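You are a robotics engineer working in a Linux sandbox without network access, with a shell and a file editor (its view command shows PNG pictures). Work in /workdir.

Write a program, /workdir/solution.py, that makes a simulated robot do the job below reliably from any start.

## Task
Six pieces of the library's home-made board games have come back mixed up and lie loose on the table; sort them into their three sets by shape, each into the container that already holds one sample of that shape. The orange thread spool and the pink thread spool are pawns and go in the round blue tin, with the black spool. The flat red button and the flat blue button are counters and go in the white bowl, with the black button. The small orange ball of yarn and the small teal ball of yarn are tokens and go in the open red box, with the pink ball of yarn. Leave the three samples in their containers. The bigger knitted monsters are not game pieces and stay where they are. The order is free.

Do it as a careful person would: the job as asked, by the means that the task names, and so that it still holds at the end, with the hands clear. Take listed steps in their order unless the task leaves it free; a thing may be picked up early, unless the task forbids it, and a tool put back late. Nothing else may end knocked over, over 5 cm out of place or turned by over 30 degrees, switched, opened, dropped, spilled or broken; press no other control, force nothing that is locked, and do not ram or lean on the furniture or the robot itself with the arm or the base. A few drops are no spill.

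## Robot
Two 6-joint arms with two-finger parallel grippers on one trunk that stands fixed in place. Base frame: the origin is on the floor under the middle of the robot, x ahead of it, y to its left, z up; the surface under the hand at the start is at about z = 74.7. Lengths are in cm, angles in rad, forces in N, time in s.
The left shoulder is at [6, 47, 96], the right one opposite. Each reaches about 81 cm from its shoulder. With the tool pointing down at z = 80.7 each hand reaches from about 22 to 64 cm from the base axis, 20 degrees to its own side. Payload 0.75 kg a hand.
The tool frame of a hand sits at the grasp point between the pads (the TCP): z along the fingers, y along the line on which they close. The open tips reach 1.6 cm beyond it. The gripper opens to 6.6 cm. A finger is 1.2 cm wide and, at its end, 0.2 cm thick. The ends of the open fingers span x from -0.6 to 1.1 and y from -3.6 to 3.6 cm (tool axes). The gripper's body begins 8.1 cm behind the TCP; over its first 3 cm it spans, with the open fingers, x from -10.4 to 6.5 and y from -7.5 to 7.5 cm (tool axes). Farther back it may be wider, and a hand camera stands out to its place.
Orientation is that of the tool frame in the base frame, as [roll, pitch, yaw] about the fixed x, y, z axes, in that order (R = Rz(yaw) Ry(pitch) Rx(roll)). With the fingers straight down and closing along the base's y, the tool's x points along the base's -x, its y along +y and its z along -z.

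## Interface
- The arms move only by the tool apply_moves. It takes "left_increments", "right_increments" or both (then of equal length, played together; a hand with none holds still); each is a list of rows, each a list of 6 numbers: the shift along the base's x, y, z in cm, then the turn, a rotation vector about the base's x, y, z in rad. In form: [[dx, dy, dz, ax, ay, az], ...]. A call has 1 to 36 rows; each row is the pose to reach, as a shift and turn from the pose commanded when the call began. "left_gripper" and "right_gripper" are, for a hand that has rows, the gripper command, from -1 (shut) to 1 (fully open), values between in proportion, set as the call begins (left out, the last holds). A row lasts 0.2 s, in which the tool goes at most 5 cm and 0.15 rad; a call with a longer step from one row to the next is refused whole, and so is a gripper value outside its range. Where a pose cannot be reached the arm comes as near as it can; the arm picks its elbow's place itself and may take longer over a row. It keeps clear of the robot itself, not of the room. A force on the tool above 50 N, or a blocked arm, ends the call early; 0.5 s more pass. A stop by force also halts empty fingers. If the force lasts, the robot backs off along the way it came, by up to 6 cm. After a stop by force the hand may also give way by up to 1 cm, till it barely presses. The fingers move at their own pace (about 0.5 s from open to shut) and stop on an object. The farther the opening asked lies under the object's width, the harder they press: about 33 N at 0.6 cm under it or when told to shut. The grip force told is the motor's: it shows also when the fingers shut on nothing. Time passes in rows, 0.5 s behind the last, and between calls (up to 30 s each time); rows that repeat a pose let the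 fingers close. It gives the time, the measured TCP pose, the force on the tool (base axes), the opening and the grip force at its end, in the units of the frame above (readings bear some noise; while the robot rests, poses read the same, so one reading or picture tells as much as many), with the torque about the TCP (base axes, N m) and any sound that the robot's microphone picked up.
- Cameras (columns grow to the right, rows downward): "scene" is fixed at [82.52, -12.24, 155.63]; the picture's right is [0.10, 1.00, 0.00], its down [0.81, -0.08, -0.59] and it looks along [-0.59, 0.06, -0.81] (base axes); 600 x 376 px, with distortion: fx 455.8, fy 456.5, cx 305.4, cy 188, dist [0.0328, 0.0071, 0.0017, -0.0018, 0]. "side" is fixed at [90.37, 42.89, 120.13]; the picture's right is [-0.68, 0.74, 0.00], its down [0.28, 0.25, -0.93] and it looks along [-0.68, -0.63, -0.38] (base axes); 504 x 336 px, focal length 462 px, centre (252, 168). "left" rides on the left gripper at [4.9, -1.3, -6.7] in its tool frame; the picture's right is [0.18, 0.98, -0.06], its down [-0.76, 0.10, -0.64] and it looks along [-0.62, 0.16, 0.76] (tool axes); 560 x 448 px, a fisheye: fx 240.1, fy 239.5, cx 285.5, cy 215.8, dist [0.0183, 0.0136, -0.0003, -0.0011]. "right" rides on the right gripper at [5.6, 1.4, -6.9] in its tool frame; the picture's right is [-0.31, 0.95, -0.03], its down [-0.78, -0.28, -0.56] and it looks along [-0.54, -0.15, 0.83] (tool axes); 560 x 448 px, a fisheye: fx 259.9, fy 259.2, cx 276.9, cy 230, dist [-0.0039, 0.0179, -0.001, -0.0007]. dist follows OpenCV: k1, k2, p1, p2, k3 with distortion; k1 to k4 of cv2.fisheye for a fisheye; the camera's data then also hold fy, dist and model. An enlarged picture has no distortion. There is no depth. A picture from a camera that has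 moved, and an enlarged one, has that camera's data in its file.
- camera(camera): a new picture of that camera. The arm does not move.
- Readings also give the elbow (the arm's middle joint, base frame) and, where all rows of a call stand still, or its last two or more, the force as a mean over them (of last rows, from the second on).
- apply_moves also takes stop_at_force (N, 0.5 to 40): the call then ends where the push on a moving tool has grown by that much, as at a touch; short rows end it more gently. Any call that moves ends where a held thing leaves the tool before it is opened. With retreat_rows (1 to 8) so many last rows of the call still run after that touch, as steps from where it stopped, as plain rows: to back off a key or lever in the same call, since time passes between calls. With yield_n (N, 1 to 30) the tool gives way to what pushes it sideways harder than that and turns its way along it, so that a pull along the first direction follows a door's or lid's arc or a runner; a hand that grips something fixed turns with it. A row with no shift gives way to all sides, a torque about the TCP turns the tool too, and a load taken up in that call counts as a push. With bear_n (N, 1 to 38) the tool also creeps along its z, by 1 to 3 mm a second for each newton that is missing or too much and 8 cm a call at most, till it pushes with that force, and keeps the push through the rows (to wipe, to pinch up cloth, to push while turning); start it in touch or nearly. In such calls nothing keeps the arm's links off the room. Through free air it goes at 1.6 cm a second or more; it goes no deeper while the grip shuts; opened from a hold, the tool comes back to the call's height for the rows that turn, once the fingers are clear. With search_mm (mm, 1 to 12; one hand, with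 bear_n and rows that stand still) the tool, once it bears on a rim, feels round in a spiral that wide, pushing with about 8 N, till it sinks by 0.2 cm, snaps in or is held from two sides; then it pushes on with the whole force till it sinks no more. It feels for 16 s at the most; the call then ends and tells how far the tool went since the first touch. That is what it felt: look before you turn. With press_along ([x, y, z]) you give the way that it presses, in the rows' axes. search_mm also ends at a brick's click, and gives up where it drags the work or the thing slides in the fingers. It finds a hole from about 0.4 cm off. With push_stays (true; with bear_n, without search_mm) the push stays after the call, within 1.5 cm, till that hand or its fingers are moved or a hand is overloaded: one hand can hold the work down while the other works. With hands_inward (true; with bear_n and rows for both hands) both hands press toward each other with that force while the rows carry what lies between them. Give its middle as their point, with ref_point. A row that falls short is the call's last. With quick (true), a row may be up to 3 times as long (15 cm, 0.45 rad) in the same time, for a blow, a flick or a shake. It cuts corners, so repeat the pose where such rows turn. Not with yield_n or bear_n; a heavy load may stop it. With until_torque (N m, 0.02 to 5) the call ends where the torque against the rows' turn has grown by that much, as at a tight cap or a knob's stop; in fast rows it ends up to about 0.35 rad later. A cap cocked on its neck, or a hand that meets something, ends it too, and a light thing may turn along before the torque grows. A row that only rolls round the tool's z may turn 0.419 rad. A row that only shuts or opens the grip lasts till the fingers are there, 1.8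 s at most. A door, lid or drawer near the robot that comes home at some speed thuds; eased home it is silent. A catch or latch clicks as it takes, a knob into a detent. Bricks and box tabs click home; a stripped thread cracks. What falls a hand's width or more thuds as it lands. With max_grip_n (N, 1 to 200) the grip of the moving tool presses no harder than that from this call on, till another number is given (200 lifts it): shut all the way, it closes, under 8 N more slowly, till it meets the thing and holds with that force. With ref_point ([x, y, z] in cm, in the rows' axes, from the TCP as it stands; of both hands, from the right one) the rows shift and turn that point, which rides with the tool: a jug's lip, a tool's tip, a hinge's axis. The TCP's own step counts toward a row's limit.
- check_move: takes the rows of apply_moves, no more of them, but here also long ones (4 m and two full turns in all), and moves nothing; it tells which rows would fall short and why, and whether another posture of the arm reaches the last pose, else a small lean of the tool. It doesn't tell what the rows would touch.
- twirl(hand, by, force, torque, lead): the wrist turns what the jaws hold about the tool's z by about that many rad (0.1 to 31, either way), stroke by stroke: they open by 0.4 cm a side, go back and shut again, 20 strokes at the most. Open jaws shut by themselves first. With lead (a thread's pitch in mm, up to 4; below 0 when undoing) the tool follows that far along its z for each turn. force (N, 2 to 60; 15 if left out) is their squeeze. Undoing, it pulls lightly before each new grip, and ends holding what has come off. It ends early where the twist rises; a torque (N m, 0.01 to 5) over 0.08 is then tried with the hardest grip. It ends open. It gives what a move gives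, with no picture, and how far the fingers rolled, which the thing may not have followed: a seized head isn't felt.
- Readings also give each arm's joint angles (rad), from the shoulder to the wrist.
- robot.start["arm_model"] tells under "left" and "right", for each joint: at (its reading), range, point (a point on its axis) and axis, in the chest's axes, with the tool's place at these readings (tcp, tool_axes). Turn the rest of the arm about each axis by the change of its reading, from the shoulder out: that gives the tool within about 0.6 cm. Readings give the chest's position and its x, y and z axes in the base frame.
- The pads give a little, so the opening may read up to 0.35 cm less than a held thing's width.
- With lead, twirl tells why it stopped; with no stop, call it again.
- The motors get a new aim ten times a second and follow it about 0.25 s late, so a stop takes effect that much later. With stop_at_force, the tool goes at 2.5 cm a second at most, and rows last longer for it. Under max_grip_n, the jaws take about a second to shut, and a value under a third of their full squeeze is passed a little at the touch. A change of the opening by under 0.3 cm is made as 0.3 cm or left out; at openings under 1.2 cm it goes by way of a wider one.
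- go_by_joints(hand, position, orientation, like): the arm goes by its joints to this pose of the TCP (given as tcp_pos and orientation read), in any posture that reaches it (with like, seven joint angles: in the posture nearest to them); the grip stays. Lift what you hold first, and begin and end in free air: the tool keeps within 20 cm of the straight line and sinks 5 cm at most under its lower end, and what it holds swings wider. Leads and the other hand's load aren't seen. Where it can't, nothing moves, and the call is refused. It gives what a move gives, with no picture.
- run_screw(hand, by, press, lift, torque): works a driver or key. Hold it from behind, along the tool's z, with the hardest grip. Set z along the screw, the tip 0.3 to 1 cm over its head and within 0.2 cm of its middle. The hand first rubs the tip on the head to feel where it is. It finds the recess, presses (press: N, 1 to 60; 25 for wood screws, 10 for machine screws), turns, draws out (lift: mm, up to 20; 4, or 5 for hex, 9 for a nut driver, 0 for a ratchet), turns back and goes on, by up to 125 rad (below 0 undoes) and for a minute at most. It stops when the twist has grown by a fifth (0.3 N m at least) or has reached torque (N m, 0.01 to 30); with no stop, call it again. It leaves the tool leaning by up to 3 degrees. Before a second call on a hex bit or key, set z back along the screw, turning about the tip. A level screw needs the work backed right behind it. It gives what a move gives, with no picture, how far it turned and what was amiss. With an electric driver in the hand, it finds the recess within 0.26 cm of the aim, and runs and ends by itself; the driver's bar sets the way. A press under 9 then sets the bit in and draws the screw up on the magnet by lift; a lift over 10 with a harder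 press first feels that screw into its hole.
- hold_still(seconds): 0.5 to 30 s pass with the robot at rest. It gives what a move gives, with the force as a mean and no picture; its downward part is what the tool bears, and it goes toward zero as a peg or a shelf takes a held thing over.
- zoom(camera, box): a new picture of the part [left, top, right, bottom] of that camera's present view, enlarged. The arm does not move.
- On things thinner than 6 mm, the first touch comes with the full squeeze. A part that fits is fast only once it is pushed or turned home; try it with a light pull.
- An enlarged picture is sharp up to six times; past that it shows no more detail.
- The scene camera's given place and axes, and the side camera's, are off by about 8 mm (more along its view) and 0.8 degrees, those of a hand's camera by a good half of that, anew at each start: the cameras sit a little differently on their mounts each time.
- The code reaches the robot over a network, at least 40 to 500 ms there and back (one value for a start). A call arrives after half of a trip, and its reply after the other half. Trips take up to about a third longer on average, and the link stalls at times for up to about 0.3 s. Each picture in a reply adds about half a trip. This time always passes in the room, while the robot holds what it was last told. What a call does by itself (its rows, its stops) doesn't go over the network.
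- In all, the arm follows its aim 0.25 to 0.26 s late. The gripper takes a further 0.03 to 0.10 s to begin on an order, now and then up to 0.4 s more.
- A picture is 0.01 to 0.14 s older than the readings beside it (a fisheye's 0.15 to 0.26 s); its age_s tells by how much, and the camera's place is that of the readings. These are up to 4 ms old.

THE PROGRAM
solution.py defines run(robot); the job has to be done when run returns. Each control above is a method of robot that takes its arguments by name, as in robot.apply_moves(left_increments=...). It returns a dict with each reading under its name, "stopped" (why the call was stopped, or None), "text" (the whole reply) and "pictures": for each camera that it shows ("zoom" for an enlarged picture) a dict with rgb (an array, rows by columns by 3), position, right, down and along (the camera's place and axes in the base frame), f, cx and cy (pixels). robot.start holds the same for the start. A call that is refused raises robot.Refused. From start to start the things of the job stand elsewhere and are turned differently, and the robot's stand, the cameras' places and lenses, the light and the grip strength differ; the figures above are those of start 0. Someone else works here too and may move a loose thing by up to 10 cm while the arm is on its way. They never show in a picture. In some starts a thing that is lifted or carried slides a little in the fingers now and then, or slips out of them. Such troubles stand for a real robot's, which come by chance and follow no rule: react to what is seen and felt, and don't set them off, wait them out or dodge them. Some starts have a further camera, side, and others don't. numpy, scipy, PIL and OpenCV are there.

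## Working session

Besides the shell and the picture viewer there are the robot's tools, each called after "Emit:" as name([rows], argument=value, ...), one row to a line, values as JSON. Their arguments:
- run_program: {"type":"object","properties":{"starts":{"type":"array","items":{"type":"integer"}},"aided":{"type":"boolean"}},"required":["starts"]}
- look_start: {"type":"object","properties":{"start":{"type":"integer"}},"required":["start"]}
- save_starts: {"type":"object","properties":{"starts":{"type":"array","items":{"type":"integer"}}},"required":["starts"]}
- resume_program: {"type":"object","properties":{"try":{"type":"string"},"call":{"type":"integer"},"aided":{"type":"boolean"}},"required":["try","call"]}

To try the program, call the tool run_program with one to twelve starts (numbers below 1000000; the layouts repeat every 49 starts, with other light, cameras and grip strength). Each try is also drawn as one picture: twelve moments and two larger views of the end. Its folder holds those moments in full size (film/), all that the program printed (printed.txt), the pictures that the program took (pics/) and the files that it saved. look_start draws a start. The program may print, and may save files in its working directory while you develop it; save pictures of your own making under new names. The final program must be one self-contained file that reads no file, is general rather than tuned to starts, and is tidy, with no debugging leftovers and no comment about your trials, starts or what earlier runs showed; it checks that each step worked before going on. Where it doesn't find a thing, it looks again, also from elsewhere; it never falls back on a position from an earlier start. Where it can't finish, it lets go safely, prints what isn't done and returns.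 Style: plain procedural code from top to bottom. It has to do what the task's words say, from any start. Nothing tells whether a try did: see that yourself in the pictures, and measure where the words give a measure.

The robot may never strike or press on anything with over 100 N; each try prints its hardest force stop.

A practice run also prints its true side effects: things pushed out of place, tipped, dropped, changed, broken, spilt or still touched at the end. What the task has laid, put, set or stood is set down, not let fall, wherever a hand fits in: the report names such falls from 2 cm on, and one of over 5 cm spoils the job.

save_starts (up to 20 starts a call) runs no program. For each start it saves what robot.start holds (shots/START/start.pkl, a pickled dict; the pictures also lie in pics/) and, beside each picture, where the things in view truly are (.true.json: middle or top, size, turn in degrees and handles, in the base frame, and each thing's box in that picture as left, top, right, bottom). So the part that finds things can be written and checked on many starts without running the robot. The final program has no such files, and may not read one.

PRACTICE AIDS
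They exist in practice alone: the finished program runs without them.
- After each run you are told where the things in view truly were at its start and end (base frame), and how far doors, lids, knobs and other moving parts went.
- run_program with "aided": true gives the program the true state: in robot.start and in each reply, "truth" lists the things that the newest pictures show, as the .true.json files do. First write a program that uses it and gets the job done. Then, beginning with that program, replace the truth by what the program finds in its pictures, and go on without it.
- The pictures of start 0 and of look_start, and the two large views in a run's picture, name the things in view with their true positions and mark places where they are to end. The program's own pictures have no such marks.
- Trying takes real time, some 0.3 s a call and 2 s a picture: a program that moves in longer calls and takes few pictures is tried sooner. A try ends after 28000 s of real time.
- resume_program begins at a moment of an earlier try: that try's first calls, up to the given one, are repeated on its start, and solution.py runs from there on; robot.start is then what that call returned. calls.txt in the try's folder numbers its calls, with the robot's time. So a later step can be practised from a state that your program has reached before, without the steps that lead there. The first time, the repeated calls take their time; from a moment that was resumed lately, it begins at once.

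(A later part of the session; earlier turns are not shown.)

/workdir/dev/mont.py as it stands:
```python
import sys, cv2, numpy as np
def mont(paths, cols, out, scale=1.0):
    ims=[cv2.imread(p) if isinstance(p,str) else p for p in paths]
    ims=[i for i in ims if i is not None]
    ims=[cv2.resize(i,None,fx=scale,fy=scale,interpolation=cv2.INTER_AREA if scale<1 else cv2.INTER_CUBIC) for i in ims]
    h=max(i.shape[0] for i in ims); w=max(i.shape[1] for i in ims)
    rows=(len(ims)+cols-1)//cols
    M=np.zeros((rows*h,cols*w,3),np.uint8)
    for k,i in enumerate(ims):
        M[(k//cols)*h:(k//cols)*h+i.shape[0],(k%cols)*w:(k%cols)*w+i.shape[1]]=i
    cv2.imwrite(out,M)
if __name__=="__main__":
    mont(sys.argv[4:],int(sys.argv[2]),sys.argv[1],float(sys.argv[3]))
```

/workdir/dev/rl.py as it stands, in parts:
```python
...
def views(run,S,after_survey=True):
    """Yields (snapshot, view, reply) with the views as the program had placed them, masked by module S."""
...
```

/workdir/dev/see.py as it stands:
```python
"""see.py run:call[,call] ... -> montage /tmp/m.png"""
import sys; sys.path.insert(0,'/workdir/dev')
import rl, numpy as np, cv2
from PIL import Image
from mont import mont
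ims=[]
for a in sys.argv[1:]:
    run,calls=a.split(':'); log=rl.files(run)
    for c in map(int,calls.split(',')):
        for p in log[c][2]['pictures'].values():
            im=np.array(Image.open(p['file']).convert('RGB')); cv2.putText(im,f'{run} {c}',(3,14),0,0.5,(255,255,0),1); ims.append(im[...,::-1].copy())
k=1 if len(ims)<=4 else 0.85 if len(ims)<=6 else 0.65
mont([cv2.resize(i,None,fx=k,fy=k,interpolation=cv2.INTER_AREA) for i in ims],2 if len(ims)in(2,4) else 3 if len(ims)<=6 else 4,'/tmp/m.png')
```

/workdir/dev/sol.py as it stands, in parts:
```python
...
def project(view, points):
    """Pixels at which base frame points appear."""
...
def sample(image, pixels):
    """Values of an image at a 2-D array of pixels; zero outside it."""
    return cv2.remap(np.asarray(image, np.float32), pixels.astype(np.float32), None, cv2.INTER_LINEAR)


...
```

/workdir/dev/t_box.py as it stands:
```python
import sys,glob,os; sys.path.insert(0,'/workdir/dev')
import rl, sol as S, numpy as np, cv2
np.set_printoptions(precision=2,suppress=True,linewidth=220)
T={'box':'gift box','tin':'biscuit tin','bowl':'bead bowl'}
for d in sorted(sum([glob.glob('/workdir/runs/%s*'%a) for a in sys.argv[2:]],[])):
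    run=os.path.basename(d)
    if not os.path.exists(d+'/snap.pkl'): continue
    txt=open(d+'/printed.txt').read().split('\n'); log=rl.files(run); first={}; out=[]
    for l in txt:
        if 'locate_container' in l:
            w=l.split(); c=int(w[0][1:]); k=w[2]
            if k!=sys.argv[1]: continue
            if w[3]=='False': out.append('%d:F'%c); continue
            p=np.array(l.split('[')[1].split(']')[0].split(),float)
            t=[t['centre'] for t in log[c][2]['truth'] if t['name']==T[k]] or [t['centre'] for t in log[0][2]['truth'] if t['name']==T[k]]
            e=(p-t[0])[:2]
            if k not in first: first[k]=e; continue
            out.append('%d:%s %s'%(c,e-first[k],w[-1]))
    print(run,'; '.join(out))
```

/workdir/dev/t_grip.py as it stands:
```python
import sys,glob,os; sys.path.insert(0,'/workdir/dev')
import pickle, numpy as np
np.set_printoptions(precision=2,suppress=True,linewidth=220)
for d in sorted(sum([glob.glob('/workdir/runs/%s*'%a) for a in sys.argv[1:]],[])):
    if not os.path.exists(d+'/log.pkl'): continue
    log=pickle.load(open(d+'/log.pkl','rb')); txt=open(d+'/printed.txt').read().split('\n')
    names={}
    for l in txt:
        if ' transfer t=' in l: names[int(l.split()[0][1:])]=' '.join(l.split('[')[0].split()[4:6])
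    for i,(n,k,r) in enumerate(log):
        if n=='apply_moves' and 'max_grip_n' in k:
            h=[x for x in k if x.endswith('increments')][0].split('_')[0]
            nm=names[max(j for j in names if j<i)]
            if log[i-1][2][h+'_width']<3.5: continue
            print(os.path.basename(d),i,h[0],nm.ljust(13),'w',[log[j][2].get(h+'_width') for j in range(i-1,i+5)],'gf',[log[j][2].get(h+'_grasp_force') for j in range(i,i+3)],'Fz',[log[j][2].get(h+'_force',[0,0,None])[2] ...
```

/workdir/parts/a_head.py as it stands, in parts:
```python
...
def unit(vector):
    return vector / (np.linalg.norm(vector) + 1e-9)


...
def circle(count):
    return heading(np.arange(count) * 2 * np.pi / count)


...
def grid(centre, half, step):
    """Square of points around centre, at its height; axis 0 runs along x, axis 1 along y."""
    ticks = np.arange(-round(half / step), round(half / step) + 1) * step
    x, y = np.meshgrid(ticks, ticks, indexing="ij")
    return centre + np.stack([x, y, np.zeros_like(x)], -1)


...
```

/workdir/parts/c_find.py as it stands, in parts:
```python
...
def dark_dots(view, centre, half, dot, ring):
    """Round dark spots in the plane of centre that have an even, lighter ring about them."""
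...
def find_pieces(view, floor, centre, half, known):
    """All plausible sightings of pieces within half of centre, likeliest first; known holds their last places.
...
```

Emit:
run_program(starts=[99,104,108,111,112,114,115,117], aided=true)

```text
start 99: the program ran to its end; ended at 327 s after 212 calls; force stops 0; side effects: none; picture: runs/012_start99/film.png
truly, at the start (base frame, cm): thread spool middle [36.7, 25.3, 77.3], turned 99.0 degrees; biscuit tin middle [51.3, 19.1, 78.3], turned -94.0 degrees; thread spool middle [33.6, -3.2, 77.3], turned 176.0 degrees; button middle [35.7, 0.8, 75.3], turned 25.0 degrees; bead bowl middle [51.9, 1.0, 77.3], turned -94.0 degrees; button middle [43.3, 8.0, 75.3], turned 105.0 degrees; yarn oddment middle [34.6, -10.0, 76.6]; gift box middle [48.7, -15.8, 79.8], turned -94.0 degrees; yarn oddment middle [36.6, 11.0, 76.6]; thread spool middle [51.3, 19.1, 77.6], turned -94.0 degrees; button middle [51.9, 1.0, 76.1], turned -94.0 degrees; yarn oddment middle [48.7, -15.8, 76.8]; row counter button middle [61.9, 25.7, 77.6], slid to -0.0 (shut 0.0, open 0.4); row counter middle [62.6, 25.1, 76.2], turned -131.0 degrees; three-eyed monster topper middle [60.5, -15.5, 77.2], turned -112.0 degrees
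truly, at the end (base frame, cm): thread spool middle [55.0, 17.1, 77.6], turned 162.0 degrees; biscuit tin middle [51.3, 19.1, 78.3], turned -94.0 degrees; thread spool middle [48.1, 16.5, 77.6], turned 102.0 degrees; button middle [51.7, 1.0, 76.5], turned 45.0 degrees; bead bowl middle [51.9, 1.0, 77.3], turned -94.0 degrees; button middle [51.9, 1.0, 76.8], turned 90.0 degrees; yarn oddment middle [52.6, -16.2, 76.8]; gift box middle [48.7, -15.8, 79.8], turned -94.0 degrees; yarn oddment middle [48.7, -12.5, 76.8]; knitted eye middle [56.5, -53.0, 76.6], turned -94.0 degrees; knitted eye middle [56.2, -57.0, 76.6], turned -44.0 degrees; knitted eye middle [55.9, -61.0, 76.6], turned 6.0 degrees; knitted square middle [58.8, -43.1, 75.5], its own corners [[55.3, -37.5, 75.6], [55.2, -47.6, 75.4], [62.1, -48.6, 75.4], [62.1, -38.6, 75.4]], 100% lying open; eye tray middle [58.2, -57.2, 75.9], turned -94.0 degrees; knitted eye middle [60.5, -53.3, 76.5], turned 56.0 degrees; knitted eye middle [60.2, -57.3, 76.6], turned 106.0 degrees
truly, parts that move: row counter button slides from 0 (shut) to 4 (open) mm: -0 at the start, -0 to -0 on the way, -0 at the end; knitting mill crank turns from 0 (shut) to 360 (open) degrees: 0 at the start, 0 to 0 on the way, 0 at the end; needle ring turns from 0 (shut) to 360 (open) degrees: 0 at the start, 0 to 0 on the way, 0 at the end; counter reset button slides from 0 (shut) to 4 (open) mm: -0 at the start, -0 to -0 on the way, -0 at the end

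start 104: the program ran to its end; ended at 308 s after 200 calls; force stops 0; side effects: none; picture: runs/012_start104/film.png
truly, at the start (base frame, cm): thread spool middle [38.5, 16.5, 77.6], turned -113.0 degrees; biscuit tin middle [53.6, 20.5, 78.7], turned -92.0 degrees; thread spool middle [36.3, 6.5, 77.6], turned -87.0 degrees; button middle [38.0, -4.1, 75.5], turned -142.0 degrees; bead bowl middle [55.0, 2.4, 77.5], turned -92.0 degrees; button middle [35.6, 12.4, 75.5], turned 178.0 degrees; yarn oddment middle [45.2, 0.9, 76.8]; gift box middle [52.5, -14.5, 80.1], turned -92.0 degrees; yarn oddment middle [43.7, 7.8, 76.8]; thread spool middle [53.6, 20.5, 77.9], turned -92.0 degrees; yarn oddment middle [52.5, -14.5, 77.0]; button middle [55.0, 2.4, 76.3], turned -92.0 degrees; row counter button middle [65.5, 23.2, 77.8], slid to -0.0 (shut 0.0, open 0.4); eyeless monster topper middle [59.4, -26.8, 76.9], turned -111.0 degrees; row counter middle [66.5, 23.3, 76.4], turned -82.0 degrees; three-eyed monster topper middle [68.6, -15.6, 77.4], turned -67.0 degrees
truly, at the end (base frame, cm): thread spool middle [57.0, 18.4, 77.9], turned -71.0 degrees; biscuit tin middle [53.6, 20.5, 78.7], turned -92.0 degrees; thread spool middle [55.2, 24.4, 77.9], turned 27.0 degrees; button middle [54.9, 2.3, 76.6], turned -130.0 degrees; bead bowl middle [54.9, 2.4, 77.5], turned -93.0 degrees; button middle [55.2, 2.2, 77.0], turned -178.0 degrees; yarn oddment middle [56.4, -14.9, 77.0]; gift box middle [52.5, -14.5, 80.1], turned -92.0 degrees; yarn oddment middle [52.4, -11.1, 77.1]; knitted eye middle [56.9, -55.0, 76.8], turned -59.0 degrees; knitted eye middle [55.6, -58.7, 76.7], turned -9.0 degrees; knitted eye middle [58.2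, -51.2, 76.8], turned -109.0 degrees; eye tray middle [58.7, -55.6, 76.1], turned -109.0 degrees; knitted eye middle [60.5, -56.2, 76.8], turned 91.0 degrees; knitted eye middle [59.2, -60.0, 76.7], turned 141.0 degrees; knitted eye middle [61.8, -52.5, 76.7], turned 41.0 degrees
truly, parts that move: row counter button slides from 0 (shut) to 4 (open) mm: -0 at the start, -0 to -0 on the way, -0 at the end; knitting mill crank turns from 0 (shut) to 360 (open) degrees: 0 at the start, 0 to 0 on the way, 0 at the end; needle ring turns from 0 (shut) to 360 (open) degrees: 0 at the start, 0 to 0 on the way, 0 at the end; counter reset button slides from 0 (shut) to 4 (open) mm: -0 at the start, -0 to -0 on the way, -0 at the end

start 108: the program ran to its end; ended at 500 s after 271 calls; force stops 0; side effects: none; picture: runs/012_start108/film.png
truly, at the start (base frame, cm): thread spool middle [36.3, 10.2, 76.6], turned -114.0 degrees; biscuit tin middle [52.0, 24.3, 77.8], turned -87.0 degrees; thread spool middle [38.0, -2.3, 76.6], turned 135.0 degrees; button middle [40.7, -11.9, 74.6], turned 147.0 degrees; bead bowl middle [54.8, 6.4, 76.6], turned -87.0 degrees; button middle [38.1, 24.0, 74.6], turned 117.0 degrees; yarn oddment middle [45.1, -0.5, 75.9]; gift box middle [53.6, -10.7, 78.9], turned -87.0 degrees; yarn oddment middle [45.8, 12.4, 75.9]; yarn oddment middle [53.6, -10.7, 76.0]; button middle [54.8, 6.4, 75.3], turned -87.0 degrees; thread spool middle [52.0, 24.3, 77.0], turned -87.0 degrees; eyeless monster topper middle [65.5, -26.9, 76.0], turned -98.0 degrees
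truly, at the end (base frame, cm): thread spool middle [55.5, 22.5, 77.0], turned -97.0 degrees; biscuit tin middle [52.0, 24.3, 77.8], turned -87.0 degrees; thread spool middle [49.5, 20.6, 77.0], turned 72.0 degrees; button middle [55.2, 6.2, 76.1], turned 153.0 degrees; bead bowl middle [54.8, 6.4, 76.6], turned -87.0 degrees; button middle [54.8, 6.4, 75.7], turned 85.0 degrees; yarn oddment middle [56.8, -10.9, 76.1]; gift box middle [53.6, -10.7, 78.9], turned -87.0 degrees; yarn oddment middle [53.3, -6.9, 76.0]; knitting mill crank middle [69.4, 50.2, 91.2], turned to 0.0 degrees (shut 0.0, open 360.0); thread spool middle [52.0, 24.3, 77.0], turned -87.0 degrees; needle ring middle [68.9, 61.6, 89.5], turned to 0.0 degrees (shut 0.0, open 360.0); knitted eye middle [65.1, -55.2, 75.9], turned -4.0 degrees; knitted eye middle [66.1, -51.2, 75.9], turned -54.0 degrees; knitted eye middle [67.1, -47.2, 75.8], turned -104.0 degrees; rubber stamp middle [64.6, -63.4, 78.3], turned -15.0 degrees
truly, parts that move: knitting mill crank turns from 0 (shut) to 360 (open) degrees: 0 at the start, 0 to 0 on the way, 0 at the end; needle ring turns from 0 (shut) to 360 (open) degrees: 0 at the start, 0 to 0 on the way, 0 at the end; row counter button slides from 0 (shut) to 4 (open) mm: -0 at the start, -0 to -0 on the way, -0 at the end

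start 111: the program ran to its end; ended at 416 s after 267 calls; force stops 0; side effects: none; picture: runs/012_start111/film.png
truly, at the start (base frame, cm): thread spool middle [37.9, 30.4, 76.7], turned 56.0 degrees; biscuit tin middle [49.6, 21.7, 77.9], turned -86.0 degrees; thread spool middle [36.4, 2.3, 76.7], turned 34.0 degrees; button middle [42.6, -22.9, 74.8], turned 145.0 degrees; bead bowl middle [52.8, 3.9, 76.8], turned -86.0 degrees; button middle [34.0, 7.3, 74.8], turned -166.0 degrees; yarn oddment middle [41.7, -3.9, 76.0]; gift box middle [51.9, -13.2, 79.5], turned -86.0 degrees; yarn oddment middle [38.1, 15.6, 76.0]; thread spool middle [49.6, 21.7, 77.0], turned -86.0 degrees; button middle [52.8, 3.9, 75.5], turned -86.0 degrees; yarn oddment middle [51.9, -13.2, 76.2]
truly, at the end (base frame, cm): thread spool middle [53.0, 19.6, 77.0], turned 18.0 degrees; biscuit tin middle [49.6, 21.7, 77.9], turned -86.0 degrees; thread spool middle [53.1, 24.9, 77.0], turned 149.0 degrees; button middle [52.9, 4.0, 76.3], turned -122.0 degrees; bead bowl middle [52.8, 3.9, 76.8], turned -86.0 degrees; button middle [52.8, 3.6, 75.9], turned -143.0 degrees; yarn oddment middle [56.1, -13.0, 76.3]; gift box middle [51.9, -13.2, 79.5], turned -86.0 degrees; yarn oddment middle [51.2, -9.3, 76.2]; counter reset button middle [58.1, 56.7, 90.9], slid to -0.0 (shut 0.0, open 0.4); knitting mill crank middle [66.4, 48.0, 91.4], turned to 0.0 degrees (shut 0.0, open 360.0); needle ring middle [65.7, 59.3, 89.7], turned to 0.0 degrees (shut 0.0, open 360.0); thread spool middle [49.6, 21.7, 77.0], turned -86.0 degrees; rubber stamp middle [61.2, -65.0, 78.5], turned 52.0 degrees; knitted eye middle [65.0, -53.0, 76.1], turned -64.0 degrees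; knitted square middle [65.7, -38.8, 74.9], its own corners [[61.4, -33.8, 75.0], [62.7, -43.7, 74.9], [69.7, -43.8, 74.9], [68.3, -33.9, 74.9]], 100% lying open
truly, parts that move: counter reset button slides from 0 (shut) to 4 (open) mm: -0 at the start, -0 to -0 on the way, -0 at the end; knitting mill crank turns from 0 (shut) to 360 (open) degrees: 0 at the start, 0 to 0 on the way, 0 at the end; needle ring turns from 0 (shut) to 360 (open) degrees: 0 at the start, 0 to 0 on the way, 0 at the end; row counter button slides from 0 (shut) to 4 (open) mm: -0 at the start, -0 to -0 on the way, -0 at the end

start 112: the program ran to its end; ended at 366 s after 200 calls; force stops 0; side effects: none; picture: runs/012_start112/film.png
truly, at the start (base frame, cm): thread spool middle [40.2, 13.8, 76.4], turned 174.0 degrees; biscuit tin middle [51.6, 15.2, 77.7], turned -93.0 degrees; thread spool middle [37.3, -11.1, 76.4], turned 173.0 degrees; button middle [35.0, -1.0, 74.3], turned -128.0 degrees; bead bowl middle [52.5, -2.9, 76.3], turned -93.0 degrees; button middle [41.2, -6.4, 74.3], turned 74.0 degrees; yarn oddment middle [37.7, -17.4, 75.6]; gift box middle [49.5, -19.7, 78.7], turned -93.0 degrees; yarn oddment middle [39.5, 7.5, 75.6]; yarn oddment middle [49.5, -19.7, 75.8]; thread spool middle [51.6, 15.2, 76.8], turned -93.0 degrees; button middle [52.5, -2.9, 75.1], turned -93.0 degrees; eyeless monster topper middle [57.0, -37.7, 75.7], turned -105.0 degrees; three-eyed monster topper middle [66.8, -19.1, 76.2], turned -46.0 degrees; yarn strand middle [62.3, 19.9, 74.3]; knitted square middle [60.1, -46.8, 74.5], its own corners [[56.4, -41.3, 74.6], [56.5, -51.3, 74.4], [63.4, -52.3, 74.4], [63.3, -42.2, 74.5]], 100% lying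 open
truly, at the end (base frame, cm): thread spool middle [55.4, 13.0, 76.8], turned 116.0 degrees; biscuit tin middle [51.6, 15.2, 77.7], turned -93.0 degrees; thread spool middle [48.9, 11.1, 76.8], turned 115.0 degrees; button middle [52.3, -2.6, 75.5], turned -140.0 degrees; bead bowl middle [52.5, -2.9, 76.3], turned -93.0 degrees; button middle [53.0, -2.8, 75.8], turned 49.0 degrees; yarn oddment middle [52.8, -20.1, 75.8]; gift box middle [49.5, -19.7, 78.7], turned -93.0 degrees; yarn oddment middle [49.5, -16.5, 75.8]; eyeless monster topper middle [57.0, -37.7, 75.7], turned -105.0 degrees; knitted square middle [60.1, -46.8, 74.5], its own corners [[56.4, -41.3, 74.6], [56.5, -51.3, 74.4], [63.4, -52.3, 74.4], [63.3, -42.2, 74.5]], 100% lying open; knitted eye middle [58.4, -58.4, 75.6], turned -76.0 degrees; knitting mill crank middle [71.6, 39.2, 91.0], turned to 0.0 degrees (shut 0.0, open 360.0); knitted eye middle [59.4, -62.2, 75.5], turned -26.0 degrees; needle ring middle [72.2, 50.6, 89.3], turned to 0.0 degrees (shut 0.0, open 360.0); knitted eye middle [62.1, -57.5, 75.6], turned 74.0 degrees
truly, parts that move: knitting mill crank turns from 0 (shut) to 360 (open) degrees: 0 at the start, 0 to 0 on the way, 0 at the end; needle ring turns from 0 (shut) to 360 (open) degrees: 0 at the start, 0 to 0 on the way, 0 at the end; row counter button slides from 0 (shut) to 4 (open) mm: -0 at the start, -0 to -0 on the way, -0 at the end; counter reset button slides from 0 (shut) to 4 (open) mm: -0 at the start, -0 to -0 on the way, -0 at the end

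start 114: the program ran to its end; ended at 321 s after 192 calls; force stops 0; side effects: none; picture: runs/012_start114/film.png
truly, at the start (base frame, cm): thread spool middle [29.8, 25.3, 76.3], turned 159.0 degrees; biscuit tin middle [44.6, 23.7, 77.6], turned -84.0 degrees; thread spool middle [34.9, -0.3, 76.3], turned 132.0 degrees; button middle [31.3, -15.6, 74.5], turned 159.0 degrees; bead bowl middle [48.5, 6.0, 76.5], turned -84.0 degrees; button middle [28.7, 9.4, 74.5], turned 94.0 degrees; yarn oddment middle [38.1, -6.6, 75.8]; gift box middle [48.3, -11.1, 79.2], turned -84.0 degrees; yarn oddment middle [37.6, 9.5, 75.8]; yarn oddment middle [48.3, -11.1, 76.0]; thread spool middle [44.6, 23.7, 76.6], turned -84.0 degrees; button middle [48.5, 6.0, 75.3], turned -84.0 degrees
truly, at the end (base frame, cm): thread spool middle [48.3, 21.9, 76.6], turned 106.0 degrees; biscuit tin middle [44.6, 23.7, 77.6], turned -84.0 degrees; thread spool middle [41.9, 20.8, 76.6], turned 78.0 degrees; button middle [48.7, 6.5, 75.6], turned 149.0 degrees; bead bowl middle [48.4, 6.1, 76.5], turned -81.0 degrees; button middle [48.7, 6.1, 76.0], turned 108.0 degrees; yarn oddment middle [51.4, -10.8, 76.1]; gift box middle [48.3, -11.1, 79.2], turned -84.0 degrees; yarn oddment middle [48.6, -6.1, 76.2]; knitted eye middle [54.4, -48.9, 75.8], turned -57.0 degrees; knitted eye middle [56.7, -52.5, 75.7], turned -7.0 degrees; knitted eye middle [57.8, -46.8, 75.8], turned 93.0 degrees; thread spool middle [44.6, 23.7, 76.6], turned -84.0 degrees; row counter button middle [56.4, 34.2, 76.7], slid to -0.0 (shut 0.0, open 0.4); eye tray middle [58.4, -51.4, 75.1], turned -57.0 degrees; knitted eye middle [60.1, -50.4, 75.7], turned 143.0 degrees
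truly, parts that move: knitting mill crank turns from 0 (shut) to 360 (open) degrees: 0 at the start, 0 to 0 on the way, 0 at the end; row counter button slides from 0 (shut) to 4 (open) mm: -0 at the start, -0 to -0 on the way, -0 at the end; needle ring turns from 0 (shut) to 360 (open) degrees: 0 at the start, 0 to 0 on the way, 0 at the end; counter reset button slides from 0 (shut) to 4 (open) mm: -0 at the start, -0 to -0 on the way, -0 at the end

start 115: the program ran to its end; ended at 458 s after 313 calls; force stops 0; side effects: none; picture: runs/012_start115/film.png
truly, at the start (base frame, cm): thread spool middle [35.1, 16.3, 77.5], turned -68.0 degrees; biscuit tin middle [50.8, 24.1, 79.0], turned -88.0 degrees; thread spool middle [35.9, 0.0, 77.5], turned 152.0 degrees; button middle [40.1, -16.0, 75.5], turned 8.0 degrees; bead bowl middle [53.4, 6.2, 77.5], turned -88.0 degrees; button middle [35.4, 24.0, 75.5], turned -1.0 degrees; yarn oddment middle [39.7, -5.8, 76.8]; gift box middle [52.0, -10.9, 80.0], turned -88.0 degrees; yarn oddment middle [41.5, 11.5, 76.8]; thread spool middle [50.8, 24.1, 77.8], turned -88.0 degrees; yarn oddment middle [52.0, -10.9, 77.0]; button middle [53.4, 6.2, 76.3], turned -88.0 degrees; row counter button middle [63.7, 36.2, 77.7], slid to -0.0 (shut 0.0, open 0.4)
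truly, at the end (base frame, cm): thread spool middle [54.1, 22.1, 77.8], turned -40.0 degrees; biscuit tin middle [50.8, 24.1, 79.0], turned -88.0 degrees; thread spool middle [47.5, 25.8, 77.8], turned 178.0 degrees; button middle [53.4, 6.3, 77.0], turned 27.0 degrees; bead bowl middle [53.4, 6.2, 77.5], turned -88.0 degrees; button middle [53.6, 6.1, 76.6], turned -20.0 degrees; yarn oddment middle [55.3, -10.9, 77.0]; gift box middle [52.0, -10.9, 80.0], turned -88.0 degrees; yarn oddment middle [52.0, -7.5, 77.0]; knitted eye middle [58.1, -50.0, 76.7], turned -48.0 degrees; thread spool middle [50.8, 24.1, 77.8], turned -88.0 degrees; knitted eye middle [60.6, -52.8, 76.7], turned 2.0 degrees; knitted eye middle [61.2, -47.2, 76.8], turned 102.0 degrees; eye tray middle [62.2, -51.4, 76.0], turned -48.0 degrees; knitted eye middle [63.8, -50.0, 76.7], turned 152.0 degrees; knitted eye middle [63.2, -55.7, 76.8], turned 52.0 degrees
truly, parts that move: row counter button slides from 0 (shut) to 4 (open) mm: -0 at the start, -0 to -0 on the way, -0 at the end; knitting mill crank turns from 0 (shut) to 360 (open) degrees: 0 at the start, 0 to 0 on the way, 0 at the end; needle ring turns from 0 (shut) to 360 (open) degrees: 0 at the start, 0 to 0 on the way, 0 at the end

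start 117: the program ran to its end; ended at 351 s after 209 calls; force stops 0; side effects: none; picture: runs/012_start117/film.png
truly, at the start (base frame, cm): thread spool middle [32.4, 23.8, 77.4], turned 108.0 degrees; biscuit tin middle [47.2, 16.5, 78.6], turned -91.0 degrees; thread spool middle [37.1, -7.0, 77.4], turned -101.0 degrees; button middle [35.5, -23.3, 75.3], turned -180.0 degrees; bead bowl middle [48.8, -1.6, 77.3], turned -91.0 degrees; button middle [29.7, 0.4, 75.3], turned 68.0 degrees; yarn oddment middle [33.3, -17.4, 76.6]; gift box middle [46.5, -18.5, 80.0], turned -91.0 degrees; yarn oddment middle [33.7, 5.7, 76.6]; thread spool middle [47.2, 16.5, 77.8], turned -91.0 degrees; button middle [48.8, -1.6, 76.1], turned -91.0 degrees; yarn oddment middle [46.5, -18.5, 76.8]; yarn strand middle [65.2, 15.6, 75.2]; eyeless monster topper middle [56.0, -35.9, 76.7], turned -87.0 degrees; three-eyed monster topper middle [62.7, -18.0, 77.2], turned -39.0 degrees
truly, at the end (base frame, cm): thread spool middle [50.8, 14.5, 77.8], turned 142.0 degrees; biscuit tin middle [47.2, 16.5, 78.6], turned -91.0 degrees; thread spool middle [44.8, 12.9, 77.8], turned -161.0 degrees; button middle [48.6, -1.8, 76.4], turned -134.0 degrees; bead bowl middle [48.8, -1.6, 77.3], turned -91.0 degrees; button middle [48.9, -1.6, 76.8], turned 46.0 degrees; yarn oddment middle [49.9, -18.7, 76.8]; gift box middle [46.5, -18.5, 80.0], turned -91.0 degrees; yarn oddment middle [46.2, -15.0, 76.8]; knitted eye middle [49.0, -57.5, 76.5], turned -61.0 degrees; knitted eye middle [52.8, -55.4, 76.5], turned 89.0 degrees; knitted eye middle [50.8, -60.7, 76.5], turned -11.0 degrees; knitting mill crank middle [66.2, 41.2, 91.9], turned to 0.0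 degrees (shut 0.0, open 360.0); needle ring middle [66.5, 52.6, 90.3], turned to 0.0 degrees (shut 0.0, open 360.0); eye tray middle [52.7, -59.7, 75.8], turned -61.0 degrees; knitted eye middle [54.6, -58.7, 76.6], turned 139.0 degrees
truly, parts that move: knitting mill crank turns from 0 (shut) to 360 (open) degrees: 0 at the start, 0 to 0 on the way, 0 at the end; needle ring turns from 0 (shut) to 360 (open) degrees: 0 at the start, 0 to 0 on the way, 0 at the end; row counter button slides from 0 (shut) to 4 (open) mm: -0 at the start, -0 to -0 on the way, -0 at the end; counter reset button slides from 0 (shut) to 4 (open) mm: -0 at the start, -0 to -0 on the way, -0 at the end
```

```bash
cd /workdir && cat > dev/odd.sh <<'E'
for r in /workdir/runs/$1*; do echo "== $(basename $r) $(grep -c 'transfer t' $r/printed.txt) transfers"; grep -E "!!|pick False|search_|settle False|set_down False|touch_down False|has_moved True|sorted|slipped|confirm|Trace|Error|locate_container [a-z]* False" $r/printed.txt | sed 's/hand out of reach, approached as far as the arm can/OOR/' | cut -c1-130; done
E
sh dev/odd.sh 012; python3 dev/t_box.py box 012; python3 dev/t_grip.py 012 | grep button | cut -c5-150
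```

```text
== 012_start104 6 transfers
All six pieces are sorted.
== 012_start108 9 transfers
  #47 has_moved True orange spool [39.62  4.41 76.65] 0.97 None
  #47 pick False width 5.30 at [36.42  9.55 83.73]
All six pieces are sorted.
== 012_start111 9 transfers
  #47 has_moved True orange spool [38.54 25.15 76.67] 0.99 None
  #47 pick False width 5.29 at [37.88 29.9  83.86]
All six pieces are sorted.
== 012_start112 6 transfers
All six pieces are sorted.
== 012_start114 6 transfers
  #139 has_moved True teal ball [48.76 -6.52 76.09] 0.99 None
All six pieces are sorted.
== 012_start115 14 transfers
#47 search_piece orange spool [35.2  16.57 77.2 ]
  #54 has_moved True orange spool [35.77  8.65 77.17] 0.86 None
  #54 search_piece True
  #54 pick False width 6.59 at [33.21 17.78 92.13]
#60 search_piece orange spool [35.77  8.65 77.17]
  #64 search_piece True
  #64 pick False width 6.59 at [35.92 11.2  92.8 ]
#69 search_piece orange spool [35.76  8.61 77.07]
  #73 search_piece True
  #73 pick False width 6.59 at [35.98 11.07 93.  ]
#78 search_piece pink spool [36.03  0.23 77.17]
  #82 search_piece True
  #82 pick False width 6.59 at [36.39  2.92 92.29]
#87 search_piece pink spool [35.97  0.14 77.17]
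  #91 search_piece True
  #91 pick False width 6.59 at [36.35  2.76 92.39]
#96 search_piece pink spool [36.05  0.02 77.12]
  #100 search_piece True
  #100 pick False width 6.59 at [36.54  2.4  93.  ]
#159 search_piece orange spool [35.7   8.89 77.17]
  #163 search_piece True
  #163 pick False width 6.59 at [36.   11.38 92.  ]
  #201 !! right OOR: row 15 (row 15: the arm is stretched; short by 2.1 cm and 0.07 rad)
All six pieces are sorted.
== 012_start117 7 transfers
  #146 has_moved True red button [ 35.52 -32.29  75.25] 0.98 None
  #146 pick False width 4.51 at [ 35.46 -23.41  78.13]
All six pieces are sorted.
== 012_start99 7 transfers
#148 search_piece red button [35.79  1.03 74.95]
  #152 has_moved True red button [34.36 -6.12 74.95] 0.86 None
  #152 search_piece True
  #152 pick False width 6.58 at [35.9   2.1  90.58]
All six pieces are sorted.
012_start104 111:[-0.1  0. ] 0.62; 131:[-0.1   0.15] 0.59
012_start108 119:[0. 0.] 0.67; 196:[0. 0.] 0.64
012_start111 113:[0.   0.15] 0.64; 189:[0.   0.15] 0.66
012_start112 110:[0.   0.15] 0.62; 131:[0.  0.4] 0.64
012_start114 107:[-0.15  0.15] 0.69; 128:[-0.15  0.  ] 0.71
012_start115 113:[-0.4  0. ] 0.65; 203:[-0.25  0.15] 0.65
012_start117 111:[0. 0.] 0.74; 130:[0. 0.] 0.72
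012_start99 108:[-0.1   0.15] 0.69; 130:[-0.1   0.15] 0.70
start104 159 l red button    w [4.6, 2.04, 2.04, 2.04, 2.04, None] gf [25.8, 26.0, 25.8] Fz [7.9, 10.9, 8.0, 3.8]
start104 186 l blue button   w [4.6, 2.04, 2.04, 2.04, 2.04, None] gf [25.9, 25.6, 26.2] Fz [6.1, 11.3, 7.7, 9.3]
start108 148 l blue button   w [4.53, 2.05, 2.05, 2.05, 2.05, None] gf [22.8, 21.8, 22.5] Fz [7.6, 11.2, 6.3, 4.8]
start108 219 r red button    w [4.47, 2.05, 2.05, 2.05, 2.05, None] gf [22.5, 22.6, 22.7] Fz [6.3, 9.1, 5.4, 10.5]
start108 254 l red button    w [4.5, 2.05, 2.05, 2.05, 2.05, None] gf [23.1, 22.8, 23.1] Fz [8.7, 14.4, 8.7, 6.8]
start111 140 l blue button   w [4.56, 2.05, 2.05, 2.05, 2.05, None] gf [23.0, 23.0, 22.6] Fz [6.6, 12.5, 8.7, 4.3]
start111 213 r red button    w [4.48, 2.05, 2.05, 2.05, 2.05, None] gf [23.0, 22.7, 23.0] Fz [7.4, 12.1, 7.1, 6.4]
start111 251 l red button    w [4.54, 2.05, 2.05, 2.05, 2.05, None] gf [22.5, 22.4, 22.6] Fz [4.1, 10.7, 8.3, 5.4]
start112 157 r red button    w [4.47, 2.06, 2.06, 2.06, 2.06, None] gf [20.3, 20.2, 20.1] Fz [6.9, 10.0, 5.0, 0.9]
start112 186 r blue button   w [4.58, 2.06, 2.06, 2.06, 2.06, None] gf [20.4, 20.5, 19.5] Fz [6.8, 11.6, 8.2, 6.6]
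start114 152 r red button    w [4.5, 2.06, 2.05, 2.05, 2.05, None] gf [21.5, 21.8, 21.2] Fz [11.5, 21.0, 5.8, 5.7]
start114 178 l blue button   w [4.58, 2.05, 2.05, 2.05, 2.05, None] gf [22.2, 22.8, 22.7] Fz [6.4, 12.3, 7.0, 4.2]
start115 140 l blue button   w [4.59, 2.05, 2.05, 2.05, 2.05, None] gf [22.5, 22.8, 22.3] Fz [5.4, 12.4, 6.3, 5.1]
start115 262 r red button    w [4.7, 2.05, 2.05, 2.05, 2.05, None] gf [21.9, 22.8, 23.0] Fz [5.3, 10.6, 6.0, 5.4]
start115 299 l red button    w [4.56, 2.05, 2.05, 2.05, 2.05, None] gf [22.8, 22.8, 22.9] Fz [6.3, 10.1, 8.4, 5.9]
start117 160 r red button    w [4.53, 2.07, 2.08, 2.04, 2.04, None] gf [22.9, 22.8, 22.0] Fz [5.8, 16.0, 2.7, 0.9]
start117 193 r blue button   w [4.59, 2.06, 2.08, 2.04, 2.04, None] gf [22.8, 0.9, 22.2] Fz [7.7, 14.2, 11.5, 6.1]
start99 169 r red button    w [4.47, 2.04, 2.04, 2.04, 2.04, None] gf [22.7, 22.9, 23.1] Fz [7.6, 10.2, 3.7, 3.1]
start99 198 l blue button   w [4.59, 2.04, 2.04, 2.04, 2.04, None] gf [22.7, 22.2, 21.9] Fz [4.1, 8.6, 7.3, 12.8]
```

```bash
cd /workdir && sed -n 9,30p runs/012_start115/printed.txt | cut -c1-130; python3 dev/see.py 012_start115:57,60,78,159
```

```text
#44 transfer t=61 left orange spool[35.2  16.57 77.2 ] 0.95 -> tin
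   grasp [35.2  16.57 77.52] yaw -0.81 lean 0.00 w 5.3 gap 3.00
   release [47.4  26.41 78.25] yaw -0.52 lean 0.00 w 3.9 gap 1.26 drop 0.3
  #47 note_pieces False
#47 search_piece orange spool [35.2  16.57 77.2 ]
  #51 note_pieces False
  #54 has_moved True orange spool [35.77  8.65 77.17] 0.86 None
  #54 note_pieces orange spool[35.77  8.65 77.17] 0.86
  #54 search_piece True
  #54 pick False width 6.59 at [33.21 17.78 92.13]
#54 transfer t=93 left orange spool[35.77  8.65 77.17] 0.86 -> tin
   grasp [35.88  8.52 77.49] yaw -0.91 lean 0.24 w 5.3 gap 1.63
   release [54.68 22.2  78.24] yaw -0.52 lean 0.24 w 3.9 gap 1.32 drop 0.3
  #57 note_pieces orange spool[35.76  8.61 77.07] 0.90
  #60 note_pieces False
#60 search_piece orange spool [35.77  8.65 77.17]
  #64 note_pieces orange spool[35.76  8.61 77.07] 0.90
  #64 search_piece True
  #64 pick False width 6.59 at [35.92 11.2  92.8 ]
#64 transfer t=105 left orange spool[35.76  8.61 77.07] 0.90 -> tin
   grasp [35.86  8.48 77.29] yaw -0.91 lean 0.24 w 5.3 gap 1.59
   release [54.47 22.33 78.14] yaw -0.52 lean 0.24 w 3.9 gap 1.32 drop 0.3
```

View /tmp/m.png

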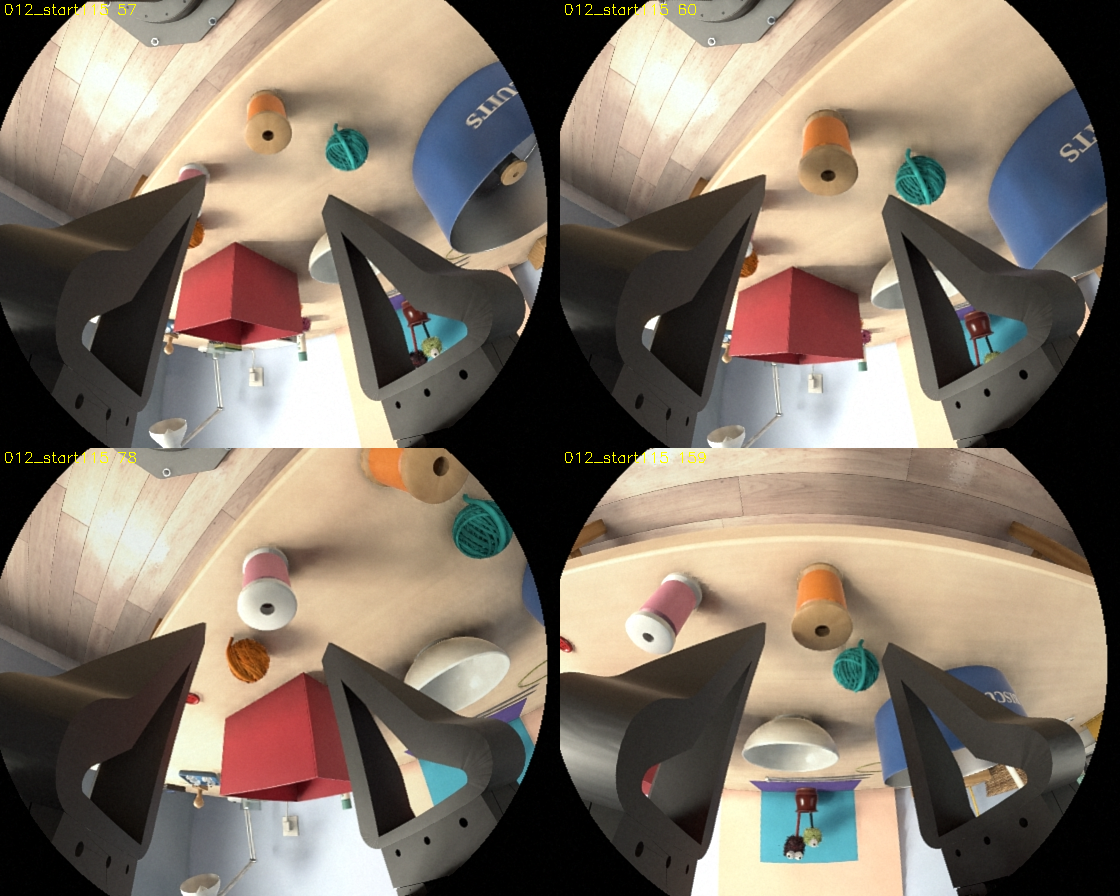

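```bash
cd /workdir && cat > /tmp/t.py <<'E'
import sys; sys.path.insert(0,'/workdir/dev')
import rl, sol as S, numpy as np, cv2
np.set_printoptions(precision=2,suppress=True,linewidth=220)
for s,v,r in rl.views('012_start115',S):
    if s['call'] not in (57,60,78,159): continue
    name='pink spool' if s['call']==78 else 'orange spool'; p=s['pieces'][name]['pos']; top=np.append(p[:2],s['table']+4.3)
    print(s['call'],p,'cam',v['pos']-top,S.unit(v['pos']-p),s['mount']['pos'])
    d=S.dark_dots(v,top,3,0.35,0.75); print(' dots',d)
    print([(x['name'],x['pos'],round(x['score'],2),x['axis']) for x in S.find_pieces(v,s['table'],p,15,s['pieces'])])
    c=d[0] if len(d) else top
    print(S.sample(v['value'],S.project(v,c+0.82*S.circle(12)[None])),S.sample(v['saturation'],S.project(v,c+0.85*S.circle(12)[None])))
    g=S.sample(v['rgb'],S.project(v,S.grid(top,2,0.02))); cv2.circle(g,(100,100),41,(0,1,0),1); cv2.imwrite('/tmp/g%d.png'%s['call'],g[...,::-1]*255)
cv2.imwrite('/tmp/m.png',np.hstack([cv2.imread('/tmp/g%d.png'%c) for c in (57,60,78,159)]))
E
python3 /tmp/t.py
```

```text
57 [35.77  8.65 77.17] cam [-5.08  3.67 11.23] [-0.34  0.25  0.91] [ 4.54 -1.63 -8.05]
 dots [[35.54  8.77 79.47]]
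[('orange spool', array([35.76,  8.61, 77.07]), np.float32(0.9), None), ('teal ball', array([41.55, 11.71, 76.62]), np.float32(0.99), None)]
[[0.7  0.68 0.65 0.66 0.71 0.73 0.78 0.82 0.82 0.8  0.76 0.77]] [[0.4  0.4  0.41 0.4  0.41 0.41 0.39 0.38 0.39 0.4  0.41 0.4 ]]
60 [35.76  8.61 77.07] cam [-5.05  3.89  7.67] [-0.42  0.33  0.84] [ 4.54 -1.63 -8.05]
 dots []
[('teal ball', array([41.54, 11.7 , 76.62]), np.float32(0.97), None)]
[[0.67 0.62 0.54 0.48 0.47 0.46 0.5  0.64 0.75 0.74 0.73 0.72]] [[0.39 0.37 0.39 0.4  0.41 0.41 0.41 0.4  0.4  0.41 0.4  0.37]]
78 [36.12  0.04 77.22] cam [-4.51  4.24  7.84] [-0.38  0.36  0.85] [ 4.54 -1.63 -8.05]
 dots [[36.82 -1.13 79.47]]
[('teal ball', array([41.15, 11.76, 76.62]), np.float32(1.0), None), ('orange ball', array([39.28, -4.93, 76.62]), np.float32(0.97), None)]
[[0.43 0.46 0.47 0.47 0.64 0.54 0.57 0.42 0.47 0.49 0.47 0.5 ]] [[0.33 0.3  0.27 0.24 0.07 0.23 0.26 0.58 0.82 0.85 0.83 0.79]]
159 [35.78  8.79 77.12] cam [-6.4  -0.58  7.43] [-0.55 -0.05  0.84] [ 4.54 -1.63 -8.05]
 dots []
[('teal ball', array([41.62, 11.7 , 76.62]), np.float32(1.0), None), ('pink spool', array([35.54,  1.27, 77.02]), np.float32(0.27), None)]
[[0.44 0.47 0.48 0.54 0.59 0.6  0.64 0.67 0.64 0.55 0.43 0.41]] [[0.36 0.34 0.37 0.38 0.41 0.43 0.43 0.42 0.42 0.42 0.41 0.35]][ WARN:0@0.517] global loadsave.cpp:1063 imwrite_ Unsupported depth image for selected encoder is fallbacked to CV_8U.
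```

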